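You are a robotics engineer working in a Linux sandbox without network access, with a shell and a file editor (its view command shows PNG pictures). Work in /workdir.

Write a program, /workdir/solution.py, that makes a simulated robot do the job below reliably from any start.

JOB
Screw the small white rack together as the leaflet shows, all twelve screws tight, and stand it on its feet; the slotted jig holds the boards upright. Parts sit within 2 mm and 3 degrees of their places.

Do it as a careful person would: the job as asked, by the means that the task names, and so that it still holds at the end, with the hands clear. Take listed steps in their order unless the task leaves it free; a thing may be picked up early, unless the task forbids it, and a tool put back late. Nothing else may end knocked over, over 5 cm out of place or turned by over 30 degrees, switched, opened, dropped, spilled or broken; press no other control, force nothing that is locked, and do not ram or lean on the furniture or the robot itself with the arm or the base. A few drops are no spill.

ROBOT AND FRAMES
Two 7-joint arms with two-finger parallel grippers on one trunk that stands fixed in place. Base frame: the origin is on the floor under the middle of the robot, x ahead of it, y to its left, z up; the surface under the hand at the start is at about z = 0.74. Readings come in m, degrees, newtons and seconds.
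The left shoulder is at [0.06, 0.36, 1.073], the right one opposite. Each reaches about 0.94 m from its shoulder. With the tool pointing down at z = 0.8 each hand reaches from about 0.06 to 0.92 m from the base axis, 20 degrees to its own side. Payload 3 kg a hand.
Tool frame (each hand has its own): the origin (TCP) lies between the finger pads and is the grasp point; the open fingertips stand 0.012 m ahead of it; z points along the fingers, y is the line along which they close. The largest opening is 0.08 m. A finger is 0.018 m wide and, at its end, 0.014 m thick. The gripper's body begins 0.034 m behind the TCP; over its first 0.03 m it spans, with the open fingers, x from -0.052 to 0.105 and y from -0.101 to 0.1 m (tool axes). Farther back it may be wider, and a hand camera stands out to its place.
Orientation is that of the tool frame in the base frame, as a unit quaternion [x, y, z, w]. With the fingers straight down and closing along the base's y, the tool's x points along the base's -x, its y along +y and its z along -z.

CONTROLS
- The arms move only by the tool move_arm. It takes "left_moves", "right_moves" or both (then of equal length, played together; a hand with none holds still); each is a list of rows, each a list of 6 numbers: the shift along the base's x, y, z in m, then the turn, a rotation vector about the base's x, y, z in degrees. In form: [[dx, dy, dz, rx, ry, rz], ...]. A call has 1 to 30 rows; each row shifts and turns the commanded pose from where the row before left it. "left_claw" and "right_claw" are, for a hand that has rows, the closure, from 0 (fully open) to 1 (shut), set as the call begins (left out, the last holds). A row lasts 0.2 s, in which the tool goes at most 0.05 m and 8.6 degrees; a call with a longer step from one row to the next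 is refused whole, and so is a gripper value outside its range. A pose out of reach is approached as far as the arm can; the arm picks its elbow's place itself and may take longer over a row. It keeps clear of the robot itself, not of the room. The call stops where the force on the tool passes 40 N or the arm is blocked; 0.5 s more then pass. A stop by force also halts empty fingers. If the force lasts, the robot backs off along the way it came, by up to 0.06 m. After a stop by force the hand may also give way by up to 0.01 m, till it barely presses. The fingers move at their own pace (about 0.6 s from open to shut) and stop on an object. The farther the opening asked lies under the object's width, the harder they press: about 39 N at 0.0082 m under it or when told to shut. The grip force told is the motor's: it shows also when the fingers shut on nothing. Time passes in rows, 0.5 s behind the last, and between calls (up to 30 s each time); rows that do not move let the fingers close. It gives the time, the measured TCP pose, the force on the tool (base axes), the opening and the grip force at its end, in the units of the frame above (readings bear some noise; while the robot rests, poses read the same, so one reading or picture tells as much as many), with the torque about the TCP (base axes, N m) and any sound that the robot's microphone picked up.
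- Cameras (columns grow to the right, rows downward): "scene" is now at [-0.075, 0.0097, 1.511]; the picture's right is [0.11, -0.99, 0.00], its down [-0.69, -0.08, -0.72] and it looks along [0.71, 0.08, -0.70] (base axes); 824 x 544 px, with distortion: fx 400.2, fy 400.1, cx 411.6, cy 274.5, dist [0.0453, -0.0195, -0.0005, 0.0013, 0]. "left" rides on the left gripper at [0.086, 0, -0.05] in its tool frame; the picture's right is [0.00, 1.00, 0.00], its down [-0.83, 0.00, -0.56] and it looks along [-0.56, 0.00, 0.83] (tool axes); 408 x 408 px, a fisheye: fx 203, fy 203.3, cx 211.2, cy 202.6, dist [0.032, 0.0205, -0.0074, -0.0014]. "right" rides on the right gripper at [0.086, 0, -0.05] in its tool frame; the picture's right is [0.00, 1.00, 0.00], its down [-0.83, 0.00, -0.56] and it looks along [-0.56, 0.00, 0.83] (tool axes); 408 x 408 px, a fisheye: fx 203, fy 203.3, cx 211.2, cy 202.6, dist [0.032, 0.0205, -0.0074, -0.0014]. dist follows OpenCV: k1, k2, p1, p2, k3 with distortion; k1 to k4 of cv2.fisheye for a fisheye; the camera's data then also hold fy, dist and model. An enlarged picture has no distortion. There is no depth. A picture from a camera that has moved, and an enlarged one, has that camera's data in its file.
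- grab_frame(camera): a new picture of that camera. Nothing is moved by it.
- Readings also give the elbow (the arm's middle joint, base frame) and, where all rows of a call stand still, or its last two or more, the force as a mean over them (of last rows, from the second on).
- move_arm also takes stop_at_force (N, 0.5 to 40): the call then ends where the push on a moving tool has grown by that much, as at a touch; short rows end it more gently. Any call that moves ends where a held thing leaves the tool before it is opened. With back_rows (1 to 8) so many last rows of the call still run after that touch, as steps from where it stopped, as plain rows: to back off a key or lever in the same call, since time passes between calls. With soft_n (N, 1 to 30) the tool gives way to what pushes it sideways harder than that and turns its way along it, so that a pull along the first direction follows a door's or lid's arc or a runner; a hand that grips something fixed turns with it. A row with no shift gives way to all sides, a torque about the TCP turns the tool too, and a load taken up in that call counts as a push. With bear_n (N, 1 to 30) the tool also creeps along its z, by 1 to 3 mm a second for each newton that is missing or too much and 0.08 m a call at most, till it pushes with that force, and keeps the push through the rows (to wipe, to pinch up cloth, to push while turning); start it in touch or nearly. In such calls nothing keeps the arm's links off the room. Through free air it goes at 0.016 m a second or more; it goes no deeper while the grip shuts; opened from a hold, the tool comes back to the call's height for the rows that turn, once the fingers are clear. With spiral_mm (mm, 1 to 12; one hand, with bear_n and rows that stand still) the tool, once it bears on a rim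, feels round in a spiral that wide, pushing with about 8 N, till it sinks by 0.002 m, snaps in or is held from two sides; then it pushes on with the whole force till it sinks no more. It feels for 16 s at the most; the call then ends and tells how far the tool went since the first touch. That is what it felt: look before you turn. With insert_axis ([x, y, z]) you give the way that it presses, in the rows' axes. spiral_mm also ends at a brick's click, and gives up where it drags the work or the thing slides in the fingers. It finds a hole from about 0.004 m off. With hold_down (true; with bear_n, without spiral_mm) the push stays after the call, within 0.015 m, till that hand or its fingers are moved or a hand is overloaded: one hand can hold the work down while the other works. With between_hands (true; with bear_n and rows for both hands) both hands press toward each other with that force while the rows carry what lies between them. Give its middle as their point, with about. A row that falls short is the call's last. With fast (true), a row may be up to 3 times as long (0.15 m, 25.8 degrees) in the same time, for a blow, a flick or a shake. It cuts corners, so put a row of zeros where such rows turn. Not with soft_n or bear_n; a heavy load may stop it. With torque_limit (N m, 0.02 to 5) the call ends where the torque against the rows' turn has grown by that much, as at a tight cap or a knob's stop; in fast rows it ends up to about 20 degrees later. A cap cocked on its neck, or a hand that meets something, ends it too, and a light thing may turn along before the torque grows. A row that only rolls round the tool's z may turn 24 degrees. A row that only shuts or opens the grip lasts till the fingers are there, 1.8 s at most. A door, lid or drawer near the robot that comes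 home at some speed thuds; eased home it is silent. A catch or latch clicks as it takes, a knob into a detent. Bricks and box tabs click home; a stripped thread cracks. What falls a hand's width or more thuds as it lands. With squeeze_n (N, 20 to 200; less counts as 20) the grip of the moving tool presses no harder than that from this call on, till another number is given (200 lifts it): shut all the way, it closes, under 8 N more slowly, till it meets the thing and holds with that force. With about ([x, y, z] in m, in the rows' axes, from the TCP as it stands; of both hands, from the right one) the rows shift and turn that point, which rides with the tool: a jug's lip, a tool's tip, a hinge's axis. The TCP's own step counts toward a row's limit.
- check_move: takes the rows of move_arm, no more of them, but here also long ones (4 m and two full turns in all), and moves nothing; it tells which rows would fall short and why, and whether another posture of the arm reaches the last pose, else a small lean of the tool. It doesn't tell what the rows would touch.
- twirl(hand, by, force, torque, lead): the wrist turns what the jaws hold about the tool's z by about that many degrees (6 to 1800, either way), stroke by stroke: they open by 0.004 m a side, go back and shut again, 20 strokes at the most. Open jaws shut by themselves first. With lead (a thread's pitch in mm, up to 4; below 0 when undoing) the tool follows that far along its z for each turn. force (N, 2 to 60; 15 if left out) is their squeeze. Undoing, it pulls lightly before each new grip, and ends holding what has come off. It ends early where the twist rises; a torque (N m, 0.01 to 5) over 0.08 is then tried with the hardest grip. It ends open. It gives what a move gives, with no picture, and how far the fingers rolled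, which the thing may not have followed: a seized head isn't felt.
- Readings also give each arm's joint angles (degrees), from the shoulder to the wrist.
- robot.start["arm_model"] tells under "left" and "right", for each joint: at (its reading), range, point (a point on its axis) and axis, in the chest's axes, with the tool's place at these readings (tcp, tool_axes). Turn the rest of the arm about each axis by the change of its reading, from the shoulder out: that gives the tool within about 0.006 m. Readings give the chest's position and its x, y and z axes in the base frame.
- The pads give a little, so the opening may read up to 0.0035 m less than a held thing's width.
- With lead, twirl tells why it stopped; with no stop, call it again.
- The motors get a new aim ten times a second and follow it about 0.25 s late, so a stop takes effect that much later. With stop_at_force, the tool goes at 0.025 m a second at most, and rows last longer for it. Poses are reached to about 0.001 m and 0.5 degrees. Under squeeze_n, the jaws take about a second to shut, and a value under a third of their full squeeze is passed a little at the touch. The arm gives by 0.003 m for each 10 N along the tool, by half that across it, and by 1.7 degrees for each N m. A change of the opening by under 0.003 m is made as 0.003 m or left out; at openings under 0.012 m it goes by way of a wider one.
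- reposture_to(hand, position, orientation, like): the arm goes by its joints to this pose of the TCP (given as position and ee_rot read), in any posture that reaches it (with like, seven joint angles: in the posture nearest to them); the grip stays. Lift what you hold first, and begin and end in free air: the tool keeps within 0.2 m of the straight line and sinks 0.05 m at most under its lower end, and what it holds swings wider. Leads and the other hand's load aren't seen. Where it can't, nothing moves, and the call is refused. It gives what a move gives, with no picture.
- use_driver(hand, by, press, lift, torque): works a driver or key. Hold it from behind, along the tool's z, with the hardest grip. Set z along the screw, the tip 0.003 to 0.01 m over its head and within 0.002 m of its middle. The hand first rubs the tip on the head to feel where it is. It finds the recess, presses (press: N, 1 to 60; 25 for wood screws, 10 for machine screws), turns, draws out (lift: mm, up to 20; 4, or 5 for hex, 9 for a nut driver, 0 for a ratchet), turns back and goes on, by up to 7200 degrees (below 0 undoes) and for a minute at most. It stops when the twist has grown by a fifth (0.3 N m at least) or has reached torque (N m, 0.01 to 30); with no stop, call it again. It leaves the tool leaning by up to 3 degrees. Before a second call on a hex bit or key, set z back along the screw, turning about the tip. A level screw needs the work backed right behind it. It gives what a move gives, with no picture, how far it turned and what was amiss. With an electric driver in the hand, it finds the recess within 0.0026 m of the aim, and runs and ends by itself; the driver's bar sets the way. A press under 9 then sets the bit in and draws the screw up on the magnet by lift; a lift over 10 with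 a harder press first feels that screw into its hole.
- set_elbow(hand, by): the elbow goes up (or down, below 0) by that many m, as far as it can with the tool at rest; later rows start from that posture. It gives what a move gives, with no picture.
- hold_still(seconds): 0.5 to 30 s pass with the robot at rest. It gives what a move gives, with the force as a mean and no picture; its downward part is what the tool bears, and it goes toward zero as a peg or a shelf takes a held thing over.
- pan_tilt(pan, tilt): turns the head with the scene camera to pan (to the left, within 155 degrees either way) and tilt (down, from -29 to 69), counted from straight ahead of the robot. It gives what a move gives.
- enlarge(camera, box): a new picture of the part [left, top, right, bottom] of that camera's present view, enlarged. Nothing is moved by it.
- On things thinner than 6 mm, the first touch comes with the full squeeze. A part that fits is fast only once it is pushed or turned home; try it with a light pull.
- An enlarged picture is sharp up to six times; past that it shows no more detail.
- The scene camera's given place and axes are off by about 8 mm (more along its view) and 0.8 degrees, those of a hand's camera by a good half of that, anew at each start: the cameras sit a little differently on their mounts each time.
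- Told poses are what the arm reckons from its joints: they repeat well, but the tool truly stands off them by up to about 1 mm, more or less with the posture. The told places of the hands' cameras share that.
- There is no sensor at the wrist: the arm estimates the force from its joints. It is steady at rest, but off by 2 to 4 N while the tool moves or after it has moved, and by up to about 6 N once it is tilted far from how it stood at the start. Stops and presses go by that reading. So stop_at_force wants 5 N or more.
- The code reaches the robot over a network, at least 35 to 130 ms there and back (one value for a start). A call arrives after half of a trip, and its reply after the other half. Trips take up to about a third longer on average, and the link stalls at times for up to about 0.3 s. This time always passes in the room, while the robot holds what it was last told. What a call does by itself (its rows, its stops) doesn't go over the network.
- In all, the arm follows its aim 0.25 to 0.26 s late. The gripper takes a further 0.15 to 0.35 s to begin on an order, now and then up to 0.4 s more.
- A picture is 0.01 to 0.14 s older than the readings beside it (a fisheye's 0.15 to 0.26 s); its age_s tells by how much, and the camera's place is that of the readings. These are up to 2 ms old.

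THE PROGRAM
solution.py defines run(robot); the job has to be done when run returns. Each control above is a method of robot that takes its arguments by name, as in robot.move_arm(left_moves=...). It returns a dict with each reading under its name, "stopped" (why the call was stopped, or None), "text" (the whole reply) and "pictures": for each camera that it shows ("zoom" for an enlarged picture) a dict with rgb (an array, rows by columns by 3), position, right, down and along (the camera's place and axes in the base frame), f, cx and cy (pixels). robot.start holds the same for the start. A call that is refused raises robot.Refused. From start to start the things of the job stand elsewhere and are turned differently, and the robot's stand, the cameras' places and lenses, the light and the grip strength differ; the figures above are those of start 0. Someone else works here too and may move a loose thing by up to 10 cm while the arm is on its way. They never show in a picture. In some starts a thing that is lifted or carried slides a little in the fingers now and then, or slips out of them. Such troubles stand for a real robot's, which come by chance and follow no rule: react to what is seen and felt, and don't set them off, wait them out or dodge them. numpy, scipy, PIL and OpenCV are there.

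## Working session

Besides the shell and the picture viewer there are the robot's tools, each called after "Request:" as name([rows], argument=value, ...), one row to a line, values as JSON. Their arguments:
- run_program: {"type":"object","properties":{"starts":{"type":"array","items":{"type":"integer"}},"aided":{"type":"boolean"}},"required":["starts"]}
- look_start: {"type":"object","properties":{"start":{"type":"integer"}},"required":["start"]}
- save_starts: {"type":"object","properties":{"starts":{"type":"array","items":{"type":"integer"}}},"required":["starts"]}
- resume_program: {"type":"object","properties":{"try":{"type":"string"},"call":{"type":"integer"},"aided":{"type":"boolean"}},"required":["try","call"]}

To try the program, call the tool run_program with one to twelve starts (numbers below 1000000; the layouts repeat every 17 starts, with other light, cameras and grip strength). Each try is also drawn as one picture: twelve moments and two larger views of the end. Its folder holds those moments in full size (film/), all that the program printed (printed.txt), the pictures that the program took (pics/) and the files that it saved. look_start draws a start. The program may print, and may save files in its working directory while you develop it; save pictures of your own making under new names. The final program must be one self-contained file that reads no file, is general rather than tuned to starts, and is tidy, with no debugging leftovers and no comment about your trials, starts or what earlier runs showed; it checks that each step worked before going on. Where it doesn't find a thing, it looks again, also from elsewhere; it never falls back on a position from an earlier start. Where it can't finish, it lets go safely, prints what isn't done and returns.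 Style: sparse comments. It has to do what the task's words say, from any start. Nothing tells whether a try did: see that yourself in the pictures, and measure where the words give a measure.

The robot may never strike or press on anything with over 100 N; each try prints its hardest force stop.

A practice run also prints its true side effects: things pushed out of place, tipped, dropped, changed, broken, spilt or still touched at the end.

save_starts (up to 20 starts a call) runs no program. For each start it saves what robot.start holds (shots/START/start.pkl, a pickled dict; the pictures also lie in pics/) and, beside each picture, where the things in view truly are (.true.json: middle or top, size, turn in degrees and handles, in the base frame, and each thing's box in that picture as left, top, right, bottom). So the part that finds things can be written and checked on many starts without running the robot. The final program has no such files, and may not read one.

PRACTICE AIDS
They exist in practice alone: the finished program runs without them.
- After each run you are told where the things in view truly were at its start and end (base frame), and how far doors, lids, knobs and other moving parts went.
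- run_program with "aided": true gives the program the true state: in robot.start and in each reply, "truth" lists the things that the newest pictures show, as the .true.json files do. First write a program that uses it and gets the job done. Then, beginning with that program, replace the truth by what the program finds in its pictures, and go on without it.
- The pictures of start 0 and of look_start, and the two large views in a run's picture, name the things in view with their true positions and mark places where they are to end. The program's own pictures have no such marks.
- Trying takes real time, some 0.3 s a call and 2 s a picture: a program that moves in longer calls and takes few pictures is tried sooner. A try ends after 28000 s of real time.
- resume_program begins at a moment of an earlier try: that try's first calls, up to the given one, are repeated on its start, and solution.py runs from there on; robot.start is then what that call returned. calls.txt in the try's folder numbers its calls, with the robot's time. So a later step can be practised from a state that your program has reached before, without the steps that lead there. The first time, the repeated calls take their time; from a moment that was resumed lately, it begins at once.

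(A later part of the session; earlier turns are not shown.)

```bash
cd /workdir; cat src/i_screws.py src/h_tool.py
```

```text
# ---------------------------------------------------------------- handling screws

HEAD = np.array([0, 0, -0.0006])
PROUD = SCREW_LENGTH - THICK
CARRY_TILT, HOVER = 25, 0.03
LANES = [(x, y, BLOCK) for ys in ((0.012, -0.05), (-0.019, -0.078)) for x in (-0.079, -0.122, -0.036) for y in ys]
STUD = Boxes([(-0.005, 0.005), (-0.005, 0.005), (0, PROUD)])
RACK_SPACE = Boxes([(-0.075, 0.07), (-0.16, 0.19), (-JIG_HEIGHT, 0.16)])


def tiles(arm, pose, half, size=0.19):
    """Close pictures that cover a rectangle."""
    xs, ys = (np.linspace(-h, h, 1 + int(np.ceil(2 * h / size))) for h in half)
    return [arm.look(pose(rectangle(x, y)[:, 0]), 6) for x in zip(xs, xs[1:]) for y in zip(ys, ys[1:])]


def stands(screw):
    return screw.R[2, 2] > 0.9


def lying(head, yaw):
    return Pose(head, spin(Z * yaw) @ spin(-Y * 90))


def pinches(screw, floors, direct, boxes, limit):
    """Tool poses that take a screw, as (cost, pose, opening), the best first.

    The fingertips stand on a floor, and the pads swing a lying screw into line as they shut.
    A direct pinch is one by the head, with the tip pointing away from the camera."""
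    way = heading(-screw.R[:, 2])
    if stands(screw):
        return [(abs(yaw) / 90, Pose.holding(Z * 0.005, screw(HEAD), attitude(yaw, tilt)), 0.015)
                for yaw in sorted(range(-90, 91, 15), key=abs) for tilt in (20, 15)]
    spine = screw(np.linspace(HEAD, TIP, 31))
    radii = np.interp(np.arange(31), [0, 3], [HEAD_RADIUS, SHANK_RADIUS])
    found = []
    for yaw, tilt in itertools.product(way + (np.arange(-12, 13, 6) if direct else np.arange(0, 360, 7.5)),
                                       (0, 6, -6, 9, 12, -12, 15)):
        R, slope, skew = attitude(yaw, tilt), np.sin(np.radians(tilt)), abs(wrap(yaw - way, 180))
        slant = (skew / (12 if direct else 35)) ** 2 + (tilt / 14) ** 2
        if slant > limit or HAND.at(Pose.holding(Z * 0.008, spine[12], R)).gap(boxes) < -0.016:
            continue
        along, y, _ = (spine @ attitude(yaw)).T
        for k, offset in itertools.product([0] if direct else [0, 10, 17, 23], (0, -0.003, 0.003, -0.006, 0.006)):
            x = along - along[k] + offset
            between = np.nonzero(abs(x) < 0.0105 + radii)[0]
            for floor in floors:
                bites = spine[:, 2] - floor - 0.009 * abs(slope) + np.clip(x, -0.009, 0.009) * slope
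                if not (0.002 if direct else 0.0005) < bites[k] < 0.012:
                    continue
                low, high = (y - radii)[between].min(), (y + radii)[between].max()
                cost = (slant + (offset / 0.004) ** 2 + 2.5 * (k > 0)
                        + 3 * (abs(x[[0, -1]]).max() < 0.012) + max(0, 2 - bites[k] / 0.001)
                        + skew / 45 * np.clip(1 - bites[between[[0, -1]]].min() / 0.0007, 0, 3))
                pad = np.array([offset, y[k] - (low + high) / 2, FINGERTIP - bites[k]])
                found.append((cost, Pose.holding(pad, spine[k], R), max(high - low + 0.005, 0.013)))
    return sorted(found, key=lambda pinch: pinch[0])


class Fitter(Toolkeeper):
    """Finds the screws and puts them into holes."""

    def __init__(self, robot):
        super().__init__(robot)
        self.used, self.scans, self.counted, self.failures, self.frame_moved = 0, 0, False, [], False

    @property
    def screws(self):
        return [thing for thing in self.things if thing.shape is SCREW]

    def obstacles(self, without=()):
        return sum((STUD.at(self.frame.pose @ Pose(HOLES[k])) for k in self.loose), super().obstacles(without))

    def floor_at(self, point):
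        inside = [(abs(self.holder.pose.local(point) - c) < h)[:2].all() for c, h in zip(HOLDER.solid.c, HOLDER.solid.h)]
        return self.table + (STAND if inside[2] else BLOCK if inside[1] else PLATE if inside[0] else 0)

    def rest(self, pose):
        """A lying screw's pose with its ends put on the floor under them, where they nearly are."""
        ends = [end + Z * (gap if abs(gap := self.floor_at(end) + height - end[2]) < 0.003 else 0)
                for end, height in ((pose.p, HEAD_RADIUS), (pose(TIP), SHANK_RADIUS))]
        return screw_at(*ends)

    def failed_at(self, pose):
        return sum(np.linalg.norm(tool(Z * FINGERTIP) - pose(TIP / 3)) < 0.018 for tool in self.failures)

    def count_screws(self, views):
        holder, cover = self.holder.pose, self.others(*self.screws).grown([0.0012, 0.0012, -0.001])
        found = [Pose(head) for head in holder(HOLDER.holes) + Z * (PLATE + SCREW_LENGTH - BLOCK)
                 if head_shows(views, head, cover) > 0.75]
        fits = [fit_screw(views, pose, cover)
                for height, half in ((0, (0.24, 0.24)), (PLATE, (0.15, 0.1)), (BLOCK, (0.15, 0.1)))
                for pose, _ in lying_screws(views, holder.p + Z * height, half, cover)]
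        for pose, score in sorted(fits, key=lambda fit: 0.05 * self.failed_at(fit[0]) - fit[1]):
            lowest = min(end[2] - self.floor_at(end) for end in (pose.p, pose(TIP)))
            if score > 0.68 and -0.003 < lowest < 0.007 and all(overlap(pose, other) < 0.5 for other in found):
                found.append(self.rest(pose))
        return found[:2 * len(HOLES) - self.used]

    def scan_holder(self):
        """Find the holder and the screws that are not in the rack yet, each time from somewhat other places."""
        arm, holder, views = self.right, self.holder, []
        shift, self.scans = (0, 0.03, -0.03)[self.scans % 3], self.scans + 1
        for ahead, sideways in ((-0.03, 0.15), (0.04, 0.03), (-0.03, -0.15)):
            if self.take_stance(arm, holder.pose([ahead + shift, sideways - shift, 0]), (0, 15, -1, 0.31, 0)):
                views += tiles(arm, holder.pose @ Pose(-X * 0.025), (0.19, 0.18))
        if not self.fit(holder, views, reach=0.008):
            self.sight(arm, holder, FROM_ABOVE)
            raise Trouble('the screw holder is not where it was')
        self.hand_driver.pose, self.driver.pose = holder.pose, holder.pose @ Pose(DRIVER_HOLE)
        screws = [Thing(SCREW, pose) for pose in self.count_screws(views)]
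        self.things = [thing for thing in self.things if thing.shape is not SCREW] + screws
        self.note('screws', len(screws), [(*holder.pose.local(s.pose.p).round(3), round(heading(-s.pose.R[:, 2]))) for s in screws])
        self.counted = True

    def update_screws(self):
        """After a mishap, put down what the fingers still hold and count the screws anew."""
        arm = self.right
        if not self.counted:
            arm.held = None
            if arm.aim.p[2] < self.table + 0.06:
                arm.back_off(Z * 0.03, step=0.012)
            if 0.001 < arm.width < 0.04 and arm.reading('finger_force') > 5:
                self.lay_out(attitude(0, -25), 0.016)
        if not self.counted or not self.screws:
            self.scan_holder()

    def plan_pinch(self, screw, direct, more=Boxes(), limit=40):
        """The cheapest pinch, where a tight place and each like pinch that has failed add to the cost; or None."""
        arm, walls = self.right, self.others(*self.screws) + more
        close = walls.near(screw.pose.p, 0.2)
        neighbours = sum((thing.solid for thing in self.screws if thing is not screw), Boxes())
        best, limit = None, min(limit, 3.5) if direct else limit
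        for cost, pose, opening in pinches(screw.pose, self.table + np.array([0, PLATE, BLOCK]), direct, close, limit):
            if cost >= limit:
                break
            gap = fingers(opening).at(pose + Z * 0.003).gap(close)
            if gap < 0.0003 or (gap := min(gap, HAND.at(pose).gap(close) - 0.0015)) < 0.0003:
                continue
            jaws = Boxes([(-0.009, 0.009), (-opening / 2 - 0.015, opening / 2 + 0.015), (0, FINGERTIP)]).at(pose)
            cost += max(0, 0.002 - gap) / 0.0007 + 4 * np.clip(1 - jaws.gap(neighbours) / 0.0015, 0, 2)
            cost += sum(1 + 5 * (distance < 0.004 and angle < 10) for distance, angle in map(pose.apart, self.failures)
                        if distance < 0.03)
            column = [pose.back(HOVER) + Z * z for z in np.arange(0, 0.2, 0.015)]
            if (cost < limit and sum((arm.hand(above, opening, False) for above in column), Boxes()).gap(walls) > 0.003
                    and self.room(arm, [pose + Z * 0.003, *column[::5]], walls, opening) > 0):
                best, limit = (cost, pose, opening), cost
        return best

    def spot(self, screw, half):
        """Measure a screw from where the hand is, searching so far around."""
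        arm, pose, upright = self.right, screw.pose, stands(screw.pose)
        view = arm.look(screw.corners(half * np.array([1, 1, 0.7])))
        cover = self.others(screw).grown([0.001, 0.001, -0.0005]) + arm.hand(view.tool)
        floor = np.r_[pose.p[:2], self.floor_at(pose(TIP / 3))]
        guesses = [(pose, 0.7)] + [(self.rest(other), 0) for other, _ in lying_screws([view], floor, half, cover) if not upright]
        fits = [fit_screw([view], guess, cover, freedom(guess, (X, Y), [] if upright else [Z]), unseen=unseen)
                for guess, unseen in guesses]
        fits = [fit for fit in fits if all(overlap(fit[0], other.pose) < 0.5 for other in self.screws if other is not screw)]
        found, score = max(fits, key=lambda fit: fit[1] - 5 * fit[0].apart(pose)[0], default=(pose, 0))
        self.note('spot', round(score, 2), (found.p - pose.p) * 1e3, round(heading(-found.R[:, 2]) - heading(-pose.R[:, 2])))
        if score < 0.5:
            raise Trouble('the screw is not where it was')
        screw.pose = found

    def pinch(self, screw, pose, opening):
        """Take the screw and lift it."""
        arm, before, upright = self.right, screw.pose, stands(screw.pose)
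        self.counted = False
        self.failures.append(pose)
        self.note('pinch', (pose.local(before([[0, 0, 0], TIP])) * 1e3).round().tolist(), round(heading(-pose.R[:, 0])))
        self.travel(arm, pose + Z * 0.03, width=opening, margin=0.005, rest=2)
        self.spot(screw, 0.012)
        fitted = screw.pose
        if max(np.linalg.norm(fitted(end) - before(end)) for end in (HEAD, TIP / 2)) > 0.004:
            self.settled()
            raise Trouble('the screw has rolled')
        pose = pose + (fitted.p - before.p) * [1, 1, 0]
        arm.move(pose + Z * 0.006, step=0.012, rest=2)
        arm.settle(pose + Z * 0.006, Z * FINGERTIP, 1)
        arm.move(arm.aim - Z * (0.006 if upright else 0.011), step=0.003, feel=True, stop_at_force=6)
        self.note('down', (arm.told.p - pose.p) * 1e3)
        arm.move(width=0, squeeze_n=20, feel=True)
        tool = arm.told
        arm.back_off(Z * (0.03 + 0.012 * upright), step=0.012)
        self.note('width', arm.width)
        if arm.width < 0.001:
            raise Trouble('the fingers missed the screw')
        depths = np.linspace(0, SCREW_LENGTH, 31)
        spine = tool.local(fitted(-Z * depths[:, None]))
        k = 0 if arm.width > 0.0045 else abs(spine[:, 0]).argmin()
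        held, way = tool(spine[k] * [1, 0, 1]), heading(tool.R[:, 0] * np.sign(spine[-1, 0] - spine[0, 0]))
        screw.pose = Pose.flat(*held, heading(-tool.R[:, 0])) if upright else lying(held - level(way) * depths[k], way)
        arm.held, arm.grip, arm.held_width = screw, tool.inverse() @ screw.pose, arm.width

    def settled(self):
        """The last pinch has done no harm, and all screws are accounted for."""
        self.failures.pop()
        self.counted = True

    def let_go_of_screw(self, width):
        self.right.release(width)
        self.right.back_off(Z * 0.03, step=0.012)

    def lay_out(self, R, drop=0.0):
        """Put the pinched screw on a free lane of the block; R is the attitude that points it away from the robot."""
        arm, holder, boxes = self.right, self.holder.pose, self.obstacles()
        screw, head = arm.held, arm.grip.p if arm.held else Z * FINGERTIP
        others = sum((thing.solid for thing in self.screws if thing is not screw), Boxes())
        for turn, lane in itertools.product((0, 180), LANES):
            place = lying(holder(lane) + Z * HEAD_RADIUS, holder.yaw + turn)
            turned = spin(Z * (holder.yaw + turn)) @ R
            pose = Pose.holding(head, place.p, turned).at_height(self.table + BLOCK + reach_down(turned))
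            if (SCREW.solid.at(place).gap(others) > 0.008
                    and self.room(arm, [pose + Z * z for z in (0.01, 0.03)], boxes, 0.016) > 0.002):
                break
        else:
            raise Trouble('there is no room for the screw on the holder')
        self.travel(arm, pose + Z * (0.025 + drop), margin=0.005)
        arm.move(pose + Z * max(drop, 0.005), step=0.012)
        if not drop:
            arm.move(pose - Z * 0.004, step=0.003, feel=True, stop_at_force=6)
        self.let_go_of_screw(arm.width + 0.009)
        return self.rest(place)

    def rearrange(self, screw, pose, opening):
        """Move a screw that lies awkwardly to where it can be pinched directly."""
        self.pinch(screw, pose, opening)
        screw.pose = self.lay_out(lying(0 * X, 0).R @ self.right.grip.R.T)
        self.spot(screw, 0.03)
        self.settled()

    def gather_screws(self):
        """Take away the screws that the rack would keep the hand from."""
        rack = RACK_SPACE.at(self.work_place) + JIG.solid.at(self.jig_home or self.jig.pose)
        for _ in LANES:
            self.update_screws()
            for screw in sorted(self.screws, key=lambda screw: -screw.pose.p[1]):
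                if (self.holder.pose.local(screw.pose(TIP / 2))[1] > -0.02 and self.failed_at(screw.pose) < 4
                        and not self.plan_pinch(screw, True, rack) and (plan := self.plan_pinch(screw, False))):
                    self.note('gather', round(plan[0], 1))
                    self.rearrange(screw, *plan[1:])
                    break
            else:
                break
        self.park(self.right)

    def pivot(self):
        """Swing the pinched screw upright by drawing it over an edge of the holder's block."""
        arm, holder, head = self.right, self.holder.pose, self.right.grip.p
        for x, y, turn in ((-0.1375, 0, 0), (-0.1375, -0.045, 0), (-0.1375, 0.045, 0), (-0.0925, -0.09, 90)):
            edge, yaw = holder([x, y, BLOCK]), holder.yaw + turn
            path = [Pose.holding(head, edge - level(yaw) * back + Z * up, attitude(yaw, tilt)) for back, up, tilt in (
                (0.032, 0.008, -33), (0.022, 0.01, -33), (0.014, 0.017, -33), (0.002, 0.021, -33), (0.002, 0.021, CARRY_TILT))]
            if all(arm.links.easy(pose) is not None and arm.hand(pose, load=False).gap(self.obstacles()) > 0.002 for pose in path):
                break
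        else:
            raise Trouble('no edge of the holder is free')
        self.travel(arm, path[0] + Z * 0.025, margin=0.004)
        arm.move(path[0], step=0.012)
        arm.move(*path[1:], step=0.004, turn=6, about=head)
        arm.move(arm.aim + Z * 0.025 - level(yaw) * 0.004, step=0.012)
        arm.grip = Pose(head, attitude(0, CARRY_TILT).T)

    def easiest(self):
        """The screw that is best to take next, whether it can be pinched directly, and how."""
        for direct, limit in ((True, 3.5), (False, 5), (False, 10), (False, 40)):
            best = None
            for screw in sorted(self.screws, key=lambda screw: -screw.pose.p[2]):
                if limit > 0.5 and (plan := self.plan_pinch(screw, direct, limit=limit)):
                    best, limit = (screw, direct, *plan[1:]), plan[0]
            if best:
                return best
        self.counted = False
        raise Trouble('no screw is within reach')

    def take_screw(self):
        """Bring a screw upright into the right hand."""
        for _ in range(4):
            self.update_screws()
            screw, direct, pose, opening = self.easiest()
            if not direct:
                self.rearrange(screw, pose, opening)
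                continue
            self.pinch(screw, pose, opening)
            if not 0.005 < self.right.width < 0.0085:
                raise Trouble('the screw is not held by its head')
            if not stands(screw.pose):
                self.pivot()
            return screw
        raise Trouble('no screw can be taken by its head')

    def watch(self, point):
        """Put the left camera where it sees the point from the side."""
        arm = self.left
        for yaw, tilt, distance in itertools.product((-80, -65), (35, 25, 45), (0.34, 0.42)):
            pose = viewpoint(point, yaw, tilt, 70 - tilt, distance)
            if self.room(arm, [pose], self.obstacles() + self.right.body(), OPEN) > 0.02:
                if arm.aim.apart(pose)[0] > 0.005:
                    self.travel(arm, pose, OPEN, 0.015, rest=2)
                return
        raise Trouble('the left camera cannot get a side view')

    def views_of_hole(self, hole, points):
        """Pictures from both hands, shifted so that they show the hole at its place, and their shifts."""
        views, shifts = [arm.look(points) for arm in (self.right, self.left)], []
        for view in views:
            pixel = find_hole(view, Pose(hole), COUNTERSINK, 0.008)
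            if pixel is None:
                self.frame_moved = True
                raise Trouble('the hole is not where it was')
            ray = view.rays(pixel)
            shifts.append(np.cross(ray, np.cross(hole - view.pose.p, ray)))
            view.pose = view.pose + shifts[-1]
        self.note('shifts', np.ravel(shifts) * 1e3)
        return views, shifts

    def straighten(self, R, hole):
        """The attitude that holds the screw as upright as there is room for, and how deep it can then go."""
        arm, boxes = self.right, self.obstacles()
        lean = spin_of(spin_between(R @ arm.grip.R[:, 2], Z))
        for left, depth in ((0, 0.013), (0, 0.01), (4, 0.009), (8, 0.008)):
            turned = spin(lean * max(0, 1 - left / (np.linalg.norm(lean) + 1e-9))) @ R
            pose = Pose.holding(arm.grip(TIP), hole - Z * depth, turned)
            if arm.hand(pose, 0.016, False).gap(boxes) > 0.001 and arm.links.easy(pose, 1) is not None:
                return turned, depth
        raise Trouble('the screw does not hang upright')

    def set_screw(self, index):
        """Stand a screw in a hole of the frame."""
        if self.frame_moved:
            self.update_screws()
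            self.park(self.right)
            self.sight(self.left, self.frame, FROM_ABOVE, FLAT)
            self.frame_moved = False
        arm, hole = self.right, self.frame.pose(HOLES[index])
        self.watch(self.frame.pose(HOLES[index] * X))
        screw = self.take_screw()
        self.travel(arm, self.upright_over(hole, SCREW_LENGTH + 0.02, 0.033), margin=0.005)
        arm.move(arm.aim - Z * 0.012, step=0.008, rest=2)
        for _ in range(3):
            views, shifts = self.views_of_hole(hole, np.vstack([screw.corners(0.005), hole - Z * 0.008]))
            tool = views[0].tool + shifts[0]
            pose, score = fit_screw(views, tool @ arm.grip, arm.hand(tool, load=False),
                                    reaches=(0.005, 0.0025, 0.0012, 0.0008), unseen=0.7)
            self.note('in hand', round(score, 2), (pose.p - (tool @ arm.grip).p) * 1e3, spin_of(pose.R @ (tool @ arm.grip).R.T))
            if score < 0.55:
                raise Trouble('the screw is not in the fingers')
            arm.grip = tool.inverse() @ pose
            tip = arm.grip(TIP)
            R, deepest = self.straighten(tool.R, hole)
            arm.settle(Pose.holding(tip, hole - shifts[0] + Z * 0.003, R), tip)
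            arm.move(arm.aim - Z * (0.003 + deepest), step=0.003, feel=True, stop_at_force=7)
            depth = hole[2] - shifts[0][2] - arm.told(tip)[2]
            self.note('in', depth * 1e3, deepest)
            if depth > 0.65 * deepest:
                break
            arm.back_off(Z * (depth + 0.008), step=0.005, rest=2)
        else:
            raise Trouble('the screw does not go into its hole')
        self.let_go_of_screw(0.016)
        self.things.remove(screw)
        self.loose.append(index)
        self.used += 1
        self.settled()


# ---------------------------------------------------------------- the electric driver

DRIVER_GRIP = Pose((0, 0, 0.198), attitude(0, 35))
PAST_DRIVER = (0, 35, -20, 0.38, 0)
DOWN = dict(insert_axis=[0, 0, -1], feel=True)


class Toolkeeper(Joiner):
    """Takes the electric driver, aims it and puts it back."""

    def check_holder(self):
        self.sight(self.right, self.holder, PAST_DRIVER, FLAT)
        self.hand_driver.pose = self.holder.pose

    def take_driver(self):
        arm, driver = self.right, self.driver
        if arm.held is not driver:
            self.check_holder()
            driver.pose = self.holder.pose @ Pose(DRIVER_HOLE)
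            goal = driver.pose @ DRIVER_GRIP
            self.travel(arm, goal - goal.R[:, 2] * 0.06, width=0.066)
            arm.move(goal, step=0.01, stop_at_force=10)
            arm.settle(goal, tries=1)
            arm.take(driver, 0.042, squeeze_n=200)
        arm.move(arm.aim + Z * (self.table + STAND + 0.013 - self.bit()[2]), step=0.008, stop_at_force=20)

    def return_driver(self):
        arm = self.right
        self.check_holder()
        seat = arm.carrying(self.holder.pose @ Pose(DRIVER_HOLE))
        self.travel(arm, seat + Z * (STAND + 0.004), margin=0.005, rest=2)
        arm.settle(seat + Z * (STAND - PLATE + 0.003), arm.grip.p)
        self.note('down', arm.move(seat - Z * 0.002, step=0.004, feel=True, stop_at_force=8), (arm.told.p - seat.p) * 1e3, arm.force)
        if arm.told.p[2] > seat.p[2] + 0.01:
            arm.move(rest=3, bear_n=7, spiral_mm=4, **DOWN)
            self.note('spiral', (arm.told.p - seat.p) * 1e3)
        if arm.told.p[2] > seat.p[2] + 0.01:
            arm.back_off(Z * (seat.p[2] + STAND + 0.01 - arm.told.p[2]), step=0.008)
            raise Trouble('the driver does not go into its stand')
        arm.release(0.066)
        arm.back_off(-seat.R[:, 2] * 0.06, step=0.015)

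    def bit(self):
        return self.right.told(self.right.grip.p)

    def aim_bit(self, place):
        arm = self.right
        arm.settle(Pose.holding(arm.grip.p, place, arm.aim.R), arm.grip.p)

    def upright_over(self, place, height, clear):
        """The tool pose that holds the upright thing with its origin so high over a place, turned to be in reach."""
        arm, boxes = self.right, self.obstacles() + self.left.body()
        bearing = heading(place - arm.links.shoulder)
        for yaw in bearing + np.array([-15, -5, -25, 5, -35, 15]):
            pose = arm.carrying(Pose.flat(*(place + Z * height), yaw))
            if (self.room(arm, [pose + level(bearing) * 0.008], Boxes()) > 0
                    and arm.hand(pose - Z * clear, load=False).gap(boxes) > 0.004):
                return pose
        raise Trouble('the place is out of reach')
```

```bash
cd /workdir; cat src/h_parts.py src/j_driving.py src/k_rack.py
```

```text
# ---------------------------------------------------------------- frames, jig and boards

def frame_grips():
    """Tool poses on a lying frame with the width they meet, the best first."""
    places = [(0, 0, 90, 0.016), (0.04, 0.0555, 0, THICK), (0.04, -0.0555, 0, THICK)]
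    for (u, v, yaw, width), tilt, side, roll in itertools.product(places, (10, 25, 35), (0, 180), (0, 180)):
        R = attitude(yaw + side, tilt, roll)
        yield Pose((u, v, reach_down(R) - 0.012), R), width


BOARD_GRIP = Pose((-0.01, 0, BOARD_WIDTH / 2 - 0.013), attitude(0, 10))
UPRIGHT = spin(Y * 90) @ spin(X * 180)


class Joiner(Workshop):
    """Handles the frames, the jig and the boards."""

    def choose(self, arm, thing, grips, goals):
        """A grip that serves both where the thing is and at one of the goals."""
        boxes = self.others(thing)
        for (grip, width), goal in itertools.product(grips, goals):
            if all(self.room(arm, [pose @ grip + Z * 0.04, pose @ grip], boxes, width + 0.014) > 0.001
                   for pose in (thing.pose, goal)):
                return grip, width, goal
        raise Trouble(f'no grip on the {thing.shape.name} is within reach')

    def grasp(self, arm, thing, grip, width, hover=0.04, free=LEVEL):
        """Hover over the grip, look once more, go down and shut the fingers."""
        self.travel(arm, thing.pose @ grip + Z * hover, width=width + 0.014, rest=2)
        before = thing.pose
        if not self.fit(thing, self.glance(arm, thing), free) or before.apart(thing.pose)[0] > 0.01:
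            raise Trouble(f'the {thing.shape.name} is not where it was')
        goal = thing.pose @ grip
        arm.move(goal + Z * 0.014, step=0.02)
        arm.move(goal, step=0.005, stop_at_force=12)
        arm.take(thing, width)

    def set_down(self, arm, goal, width, hover=0.03):
        tool = arm.carrying(goal)
        self.travel(arm, tool + Z * hover)
        arm.move(tool + Z * 0.008, step=0.015)
        arm.move(tool - Z * 0.002, step=0.003, feel=True, stop_at_force=8)
        arm.release(width)
        arm.back_off(Z * 0.04)

    def inspect_frame(self, frame):
        """Measure a frame and see which way its round corner lies."""
        self.sight(self.left, frame, FROM_ABOVE, FREE)
        self.take_stance(self.left, frame.pose.p - X * 0.12 * abs(frame.pose.R[0, 0]), FROM_ABOVE)
        ends = [self.left.look(frame.pose(rectangle((u - 0.05, u + 0.05), (-0.08, 0.08))[:, 0])) for u in (-0.145, 0.145)]
        frame.shape, frame.pose = identify_frame(ends, frame.pose)

    def clear_work_place(self):
        """Lay the first frame on the second."""
        arm, (first, second) = self.left, self.frames
        if not arm.held:
            for frame in (second, first):
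                self.inspect_frame(frame)
            if first.shape is second.shape:
                raise Trouble('the frames do not look like a pair')
            goals = [second.pose @ Pose((0.02, 0, THICK), spin(Z * turn)) @ Pose(-X * 0.02) for turn in (0, 180)]
            grip, width, self.pile = self.choose(arm, first, frame_grips(), goals)
            self.grasp(arm, first, grip, width)
        arm.move(arm.aim + Z * 0.03, step=0.015)
        self.set_down(arm, self.pile, arm.width + 0.014)
        self.park(arm)

    def fetch_jig(self):
        """Drag the jig to the work place with the open fingertips on its top."""
        arm, jig, goal = self.left, self.jig, self.work_place
        for attempt in range(4):
            self.sight(arm, jig, (0, 25, 5, 0.26, 0), FLAT, OPEN)
            self.jig_home = self.jig_home or jig.pose
            distance, angle = jig.pose.apart(goal)
            if distance < 0.012 and angle < 5:
                return self.park(arm)
            R = attitude(0, 30)
            grip = Pose((-0.01, 0, reach_down(R)), R)
            self.travel(arm, jig.pose @ grip + Z * 0.025)
            arm.move(jig.pose @ grip, step=0.008)
            press = dict(bear_n=26, insert_axis=[0, 0, -1], feel=True)
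            arm.move(rest=4, **press)
            arm.move(goal @ grip + unit(goal.p - jig.pose.p) * 0.005, step=0.008, turn=1.5, **press)
            arm.back_off(Z * 0.04)
            jig.pose = goal
        raise Trouble('the jig does not slide')

    def in_slot(self, slot):
        return self.jig.pose @ Pose((0, slot * PITCH, BOARD_LENGTH / 2 - SLOT_DEPTH), UPRIGHT)

    def insert_board(self, board, slot):
        arm, foot = self.left, X * BOARD_LENGTH / 2
        if arm.held:
            self.park(arm)
            self.sight(self.right, self.jig, FROM_ABOVE, FLAT)
            self.park(self.right)
        else:
            self.sight(arm, board, FROM_ABOVE, FLAT)
            self.grasp(arm, board, BOARD_GRIP, THICK, free=FLAT)
            arm.move(arm.aim + Z * 0.045, step=0.015)
        self.travel(arm, arm.carrying(self.in_slot(slot)) + Z * (SLOT_DEPTH + 0.008), rest=2)
        for _ in range(4):
            if not self.fit(self.jig, self.glance(arm, self.jig), FLAT):
                raise Trouble('the jig is not where it was')
            self.check_grip(arm, FREE[[0, 1, 2, 4, 5]])
            seat = arm.carrying(self.in_slot(slot))
            arm.settle(seat + Z * (SLOT_DEPTH + 0.004), arm.grip(foot))
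            arm.move(arm.aim - Z * (SLOT_DEPTH + 0.007), step=0.005, feel=True, stop_at_force=8)
            self.note('left', arm.told.p - seat.p)
            if arm.told.p[2] > seat.p[2] + 0.003:
                arm.move(rest=3, feel=True, bear_n=10, spiral_mm=3, insert_axis=[0, 0, -1])
                self.note('spiral', arm.told.p - seat.p)
            if arm.told.p[2] < seat.p[2] + 0.003:
                break
            arm.back_off(Z * (seat.p[2] + SLOT_DEPTH + 0.008 - arm.told.p[2]), step=0.008, rest=2)
        else:
            raise Trouble('the board does not go into its slot')
        arm.release(0.034)
        arm.back_off(self.jig.pose.R @ [-0.05, 0, 0.01], step=0.02)
        board.pose = self.in_slot(slot)

    def stand_boards(self):
        for board, slot in zip(self.boards, (-1, 0, 1)):
            self.persist(self.insert_board, board, slot)
        self.shelves = Thing(SHELVES, self.jig.pose @ Pose.flat(0, 0, BOARD_LENGTH - SLOT_DEPTH, 90))
        self.things = [thing for thing in self.things if thing not in self.boards] + [self.shelves]

    def find_holes(self, thing):
        """Where the six holes of the standing boards or of a frame on them are, seen from close above."""
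        views = self.sight(self.left, thing, FROM_CLOSE, FLAT, OPEN)
        places = thing.pose(HOLES)
        for k, place in enumerate(places):
            pixel = find_hole(views[k // 2], Pose(place), thing.shape.radius, 0.002)
            if pixel is not None:
                places[k] = views[k // 2].hit(pixel, place)
        self.note('holes at', (thing.pose.local(places) - HOLES)[:, :2].ravel() * 1e3)
        return places

    def lay_frame(self, frame):
        """Lay the frame on the boards with its holes over their pilot holes."""
        arm, shelves = self.left, self.shelves
        if arm.held:
            self.set_down(arm, self.pile, arm.width + 0.014)
        pilots = self.find_holes(shelves)
        goal = shelves.pose + Z * THICK
        grip, width, _ = self.choose(arm, frame, frame_grips(), [goal])
        # The arm's small errors depend on its posture, so the boards are sighted from where the frame will be held.
        self.travel(arm, goal @ grip + Z * 0.01, rest=2)
        aim = refine(SHELVES, self.glance(arm, shelves), shelves.pose, FLAT, (0.004, 0.002), hole_marks)
        self.note('aim', aim[1:], (aim[0].p - shelves.pose.p) * 1e3, aim[0].yaw - shelves.pose.yaw)
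        aim = aim[0] + Z * THICK
        self.sight(arm, frame, FROM_ABOVE, FREE)
        self.pile = frame.pose
        for attempt in range(3):
            self.grasp(arm, frame, grip, width, free=FREE)
            if attempt:
                arm.move(arm.aim + Z * 0.004, step=0.004, rest=2)
            else:
                arm.move(arm.aim + Z * 0.03, step=0.015)
                self.travel(arm, arm.carrying(aim) + Z * 0.02, rest=2)
            self.check_grip(arm, FREE)
            arm.move(arm.carrying(aim) + Z * 0.003, step=0.008, rest=2)
            arm.settle(arm.carrying(aim) + Z * 0.003, arm.grip.p, 3)
            arm.move(arm.aim - Z * 0.003, step=0.002, rest=1)
            arm.release(width + 0.012)
            arm.back_off(Z * 0.03, step=0.01)
            frame.pose = goal
            self.misses = (pilots - self.find_holes(frame)) * [1, 1, 0]
            self.note('misses', self.misses[:, :2].ravel() * 1e3)
            if np.linalg.norm((goal(HOLES) - frame.pose(HOLES))[:, :2], axis=1).max() < 0.0011:
                break
        self.frame, self.loose, self.tight = frame, [], []


# ---------------------------------------------------------------- driving screws

RECESS = 0.0033
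AROUND = [(0, 0), (-1, 0), (1, 0), (0, 1), (0, -1), (-1.4, 1.2), (1.4, -1.2), (1.4, 1.2), (-1.4, -1.2)]


HOLE_RIM, HEAD_RIM = (COUNTERSINK, 3, 115), (HEAD_RADIUS, 65, 180)


def rim_marks(view, disc, pose, reach, cover):
    """Marks on a dark disc, given as its radius and the span of angles from the camera's side that are free."""
    near = heading(pose.local(view.pose.p))
    spokes = np.array([level(near + sign * angle) for angle in range(*disc[1:], 6) for sign in (-1, 1)])
    return trace(view, pose, spokes * disc[0], np.cross(Z, spokes), reach, cover, dark=True)


def find_rim(views, place, disc):
    pose, share, _ = refine(disc, views, Pose(place), FREE[:len(views) + 1], (0.003, 0.0015, 0.0006), rim_marks)
    return pose.p if share > 0.65 else None


def find_stud(views, hole):
    """Where a hole and the head of the screw in it are, as the second of two views shows them."""
    places = [find_rim([view], hole, HOLE_RIM) for view in views]
    if any(place is None for place in places):
        raise Trouble('the hole is not where it was')
    views[0].pose += places[1] - places[0]
    for height in (0.0145, 0.009, 0.003):
        head = find_rim(views, places[1] + Z * height, HEAD_RIM)
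        if head is not None and np.linalg.norm((head - places[1])[:2]) < 0.0035:
            return places[1], head
    raise Trouble('no screw shows in the hole')


class Driller(Fitter):
    """Works the electric driver."""

    def around(self, step):
        yaw = self.driver.pose.yaw
        return [(level(yaw) * along + level(yaw + 90) * across) * step for along, across in AROUND]

    def look_at_stud(self, index, sides=(0.07, 0)):
        arm, views = self.right, []
        if self.frame_moved:
            self.sight(arm, self.frame, PAST_DRIVER, FLAT)
        self.frame_moved, expected = True, self.frame.pose(HOLES[index])
        hover = self.upright_over(expected, PROUD + 0.014, 0.035)
        for side in sides:
            self.travel(arm, hover - hover.R[:, 1] * side, margin=0.005, rest=2)
            views.append(arm.look(expected + STUD.grown(0.01).corners()))
        hole, head = find_stud(views, expected)
        self.note('stud', index, (hole - expected) * 1e3, (head - hole) * 1e3)
        self.frame_moved, self.frame.pose = False, self.frame.pose + (hole - expected) / 2
        return hole, head

    def seat_bit(self, head):
        arm = self.right
        for offset in self.around(0.0015):
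            arm.move(arm.aim + (head + offset + Z * 0.003 - self.bit()), step=0.008, rest=2)
            self.aim_bit(head + offset + Z * 0.003)
            arm.move(arm.aim - Z * 0.006, step=0.002, rest=5, bear_n=5, **DOWN)
            depth = head[2] - self.bit()[2]
            self.note('seat', (self.bit() - head) * 1e3, arm.force)
            if 0.45 * RECESS < depth < RECESS + 0.005:
                return
            arm.back_off(Z * (depth + 0.003), step=0.003)
        raise Trouble('the bit does not find the recess')

    def start_screw(self, pilot):
        """Hang a screw that stands beside its pilot hole over it by the bit's magnet, and press till it bites."""
        arm, start = self.right, self.bit()[2]
        for offset in self.around(0.0013):
            arm.back_off(Z * 0.004, step=0.002, rest=2)
            self.aim_bit(np.r_[pilot[:2], start + 0.001] + offset)
            arm.move(arm.aim - Z * 0.002, arm.aim - Z * 0.004 - level(self.driver.pose.yaw) * 0.001, step=0.001)
            arm.move(rest=10, bear_n=12, **DOWN)
            self.note('pressed', (self.bit() - pilot) * 1e3, arm.force)
            if self.bit()[2] < start - 0.002:
                return
        arm.back_off(Z * 0.008, step=0.002)
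        raise Trouble('the screw does not bite')

    def run_driver(self, depth):
        """Press on the seated driver, which starts it, till it stalls; gives the tool's pose then."""
        arm = self.right
        arm.move(arm.aim - Z * depth, step=0.0006, bear_n=24, **DOWN)
        for _ in range(8):
            last = self.bit()[2]
            arm.move(rest=8, bear_n=28, **DOWN)
            self.note('run', (self.bit()[2] - self.frame.pose.p[2]) * 1e3, arm.force, arm.reading('wrist_torque'))
            if self.bit()[2] > last - 0.0003:
                break
        stalled = arm.told
        arm.back_off(Z * 0.012, step=0.004)
        arm.move(arm.aim + Z * 0.022)
        return stalled

    def drive(self, index):
        """Drive a screw till the driver stalls with its head flush."""
        arm, (hole, head) = self.right, self.look_at_stud(index)
        proud = head[2] - hole[2]
        if proud < 0.005 and index not in self.begun:
            self.loose.remove(index)
            self.used, self.counted = self.used - 1, False
            return
        self.seat_bit(head)
        if proud > PROUD - 0.0015:
            self.start_screw(hole + self.misses[index] * (not self.tight))
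        self.begun.add(index)
        stalled = self.run_driver(min(proud, PROUD - 0.003))
        slip = hole - Z * RECESS - stalled(arm.grip.p)
        hole, head = self.look_at_stud(index, (0, 0.07))
        if head[2] > hole[2] + 0.0015:
            raise Trouble('the screw does not go home')
        arm.grip += (slip * [0.5, 0.5, 1]) @ stalled.R
        self.loose.remove(index)
        self.tight.append(index)

    def screw_frame(self):
        """Fix the frame that lies on the boards, from the bottom board to the top one."""
        self.begun = set()
        for _ in range(4):
            for index in sorted(range(len(HOLES)), key=lambda k: self.frame.pose(HOLES[k]) @ [0.3, 1, 0]):
                if index not in self.loose + self.tight:
                    self.persist(self.set_screw, index, tries=8)
            self.park(self.left)
            self.persist(self.take_driver)
            for index in sorted(self.loose):
                self.persist(self.drive, index)
                if index not in self.tight:
                    break
            self.persist(self.return_driver)
            if len(self.tight) == len(HOLES):
                return
        raise Trouble('screws keep falling out of their holes')


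# ---------------------------------------------------------------- turning the rack

RACK_GRIP = Pose((0.026 - BOARD_WIDTH / 2, 0, -0.124), attitude(0, 90, 180))
UNDERSIDE = Pose((0, 0, -THICK - BOARD_LENGTH), spin(X * 180))
FOOT = 0.135


class Builder(Driller):
    """Turns the rack over and stands it up."""

    def take_rack(self, frames):
        """Grip the middle board by its near edge. The rack has the axes of its upper frame."""
        arm, top = self.left, self.frame
        self.park(self.right)
        self.sight(arm, top, FROM_ABOVE, FLAT, OPEN)
        self.shelves.pose = top.pose - Z * THICK
        if not self.jig_free:
            self.jig.pose = Pose.flat(*top.pose.p[:2], self.jig.pose.p[2], top.pose.yaw - 90)
        boards = SHELVES.solid.at(Pose(-Z * THICK))
        solid = boards + top.shape.solid
        if len(frames) > 1:
            solid += frames[0].shape.solid.at(UNDERSIDE @ Pose(Z * THICK))
        rack = Thing(Shape('rack', solid, edges=boards.edges()), top.pose)

        def grip():
            return facing(rack.pose @ Pose(R=spin(Z * 90)), 0) @ RACK_GRIP

        self.travel(arm, grip() - X * 0.1, rest=2)
        view = arm.look(rack.pose(boards.corners()))
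        cover = self.others(self.shelves, *frames) + arm.hand(view.tool)
        seen, share, count = refine(rack.shape, [view], rack.pose, cover=cover)
        self.note('rack', share, count, (seen.p - rack.pose.p) * 1e3, seen.yaw - rack.pose.yaw)
        if share < 0.4 or seen.apart(rack.pose)[0] > 0.006:
            raise Trouble('the rack is not where it was')
        arm.move(grip() - X * 0.045, width=0.05)
        arm.move(grip(), step=0.005, stop_at_force=12)
        arm.take(rack, THICK, squeeze_n=200)
        self.things = [thing for thing in self.things if thing not in (self.shelves, *frames)] + [rack]

    def return_jig(self):
        """Push the jig home by the rack that stands in it, and lift the rack out."""
        arm, jig, home = self.left, self.jig, self.jig_home
        if not self.jig_free:
            in_hand = jig.pose.inverse() @ arm.aim
            for short in (0.005, 0.015, 0.025, 0.035):
                goal = Pose(home.p - X * short, jig.pose.R)
                way = arm.aim.toward(goal @ in_hand, 0.02, 8)
                if self.room(arm, way + [way[-1] + Z * 0.05], Boxes(), start=arm.joints) > 0:
                    break
            try:
                arm.move(way[-1], step=0.008)
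            finally:
                jig.pose = arm.told @ in_hand.inverse()
            self.note('pushed', jig.pose.p - home.p, arm.force)
            arm.move(arm.aim - X * 0.001, arm.aim + Z * (SLOT_DEPTH + 0.02), step=0.005)
            self.note('lifted', arm.force, arm.reading('wrist_torque'))
            self.jig_free = True

    def turn_rack(self, goal, way):
        """Roll the held rack about the fingers, the given way round, set it down at the goal and let go."""
        arm, rack = self.left, self.left.held
        tool = arm.carrying(goal)
        above = tool.at_height(self.table + 0.205)
        left = wrap(spin_of(tool.R @ arm.aim.R.T)[0] - 100 * way) + 100 * way
        arm.move(arm.aim + Z * 0.02, step=0.008)
        arm.move(above.turned(spin(-X * left)), step=0.015)
        self.note('above', arm.force, arm.reading('wrist_torque'))
        arm.move(above.turned(spin(-X * left / 2)), above, turn=5)
        self.note('turned', arm.force, arm.reading('wrist_torque'), arm.joints)
        arm.move(tool + Z * 0.012, step=0.012)
        self.note('down', arm.move(tool - Z * 0.002, step=0.002, feel=True, stop_at_force=16), (arm.told.p - tool.p) * 1e3, arm.force)
        if arm.told.p[2] > tool.p[2] + 0.008:
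            arm.back_off(Z * 0.02, step=0.008)
            raise Trouble('the rack does not come down on the table')
        arm.release(0.04)
        arm.back_off(-X * 0.1, step=0.015)
        rack.pose = goal

    def flip_rack(self):
        """Lay the rack on its first frame, with the boards' free ends up."""
        first, arm = self.frames[0], self.left
        if not arm.held:
            self.take_rack([first])
        rack = arm.held
        self.return_jig()
        x, y, _ = self.work_place.p
        self.turn_rack(Pose((x - 0.005, y + 0.02, self.table), spin(X * 180) @ spin(Z * 90)), 1)
        first.pose, self.shelves.pose = rack.pose, rack.pose @ UNDERSIDE
        self.things = [thing for thing in self.things if thing is not rack] + [first, self.shelves]

    def stand_rack(self):
        if not self.left.held:
            self.take_rack(self.frames)
        x, y, _ = self.work_place.p
        self.turn_rack(Pose((x + 0.005, y + 0.1, self.table + FOOT), spin(-X * 90) @ spin(-Z * 90)), -1)

    def check_rack(self):
        rack = self.things[-1]
        self.clear_view()
        shape = Shape('rack', rack.shape.solid, edges=rack.shape.solid.edges())
        pose, share, count = refine(shape, [self.scene(rack.corners())], rack.pose, reaches=(0.01, 0.005, 0.003))
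        self.note('standing', share, count, (pose.p - rack.pose.p) * 1e3)
        if share < 0.4:
            raise Trouble('the rack is not seen on its feet')

    def let_go(self, arm):
        """Put down what the hand holds and take it away."""
        if arm.held is self.driver:
            with contextlib.suppress(Trouble):
                self.return_driver()
        if arm.held:
            arm.move(arm.aim - Z * (arm.held.corners(0.005)[:, 2].max() - self.table), step=0.005, feel=True, stop_at_force=12)
            arm.release(min(arm.width + 0.02, OPEN))
            arm.back_off(-arm.aim.R[:, 2] * 0.06, step=0.015)
        self.park(arm)

    def steps(self):
        return [('find the parts', self.calibrate_cameras),
                ('find the parts', self.take_stock),
                ('clear the work place', self.clear_work_place),
                ('clear the work place', self.gather_screws),
                ('fetch the jig', self.fetch_jig),
                ('lay out the screws', self.gather_screws),
                ('stand the boards in the jig', self.stand_boards),
                ('lay the first frame on them', lambda: self.lay_frame(self.frames[0])),
                ('screw it down', self.screw_frame),
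                ('turn the rack over and put the jig back', self.flip_rack),
                ('lay the second frame on the boards', lambda: self.lay_frame(self.frames[1])),
                ('screw that down', self.screw_frame),
                ('stand the rack on its feet', self.stand_rack),
                ('see that it stands', self.check_rack)]
```

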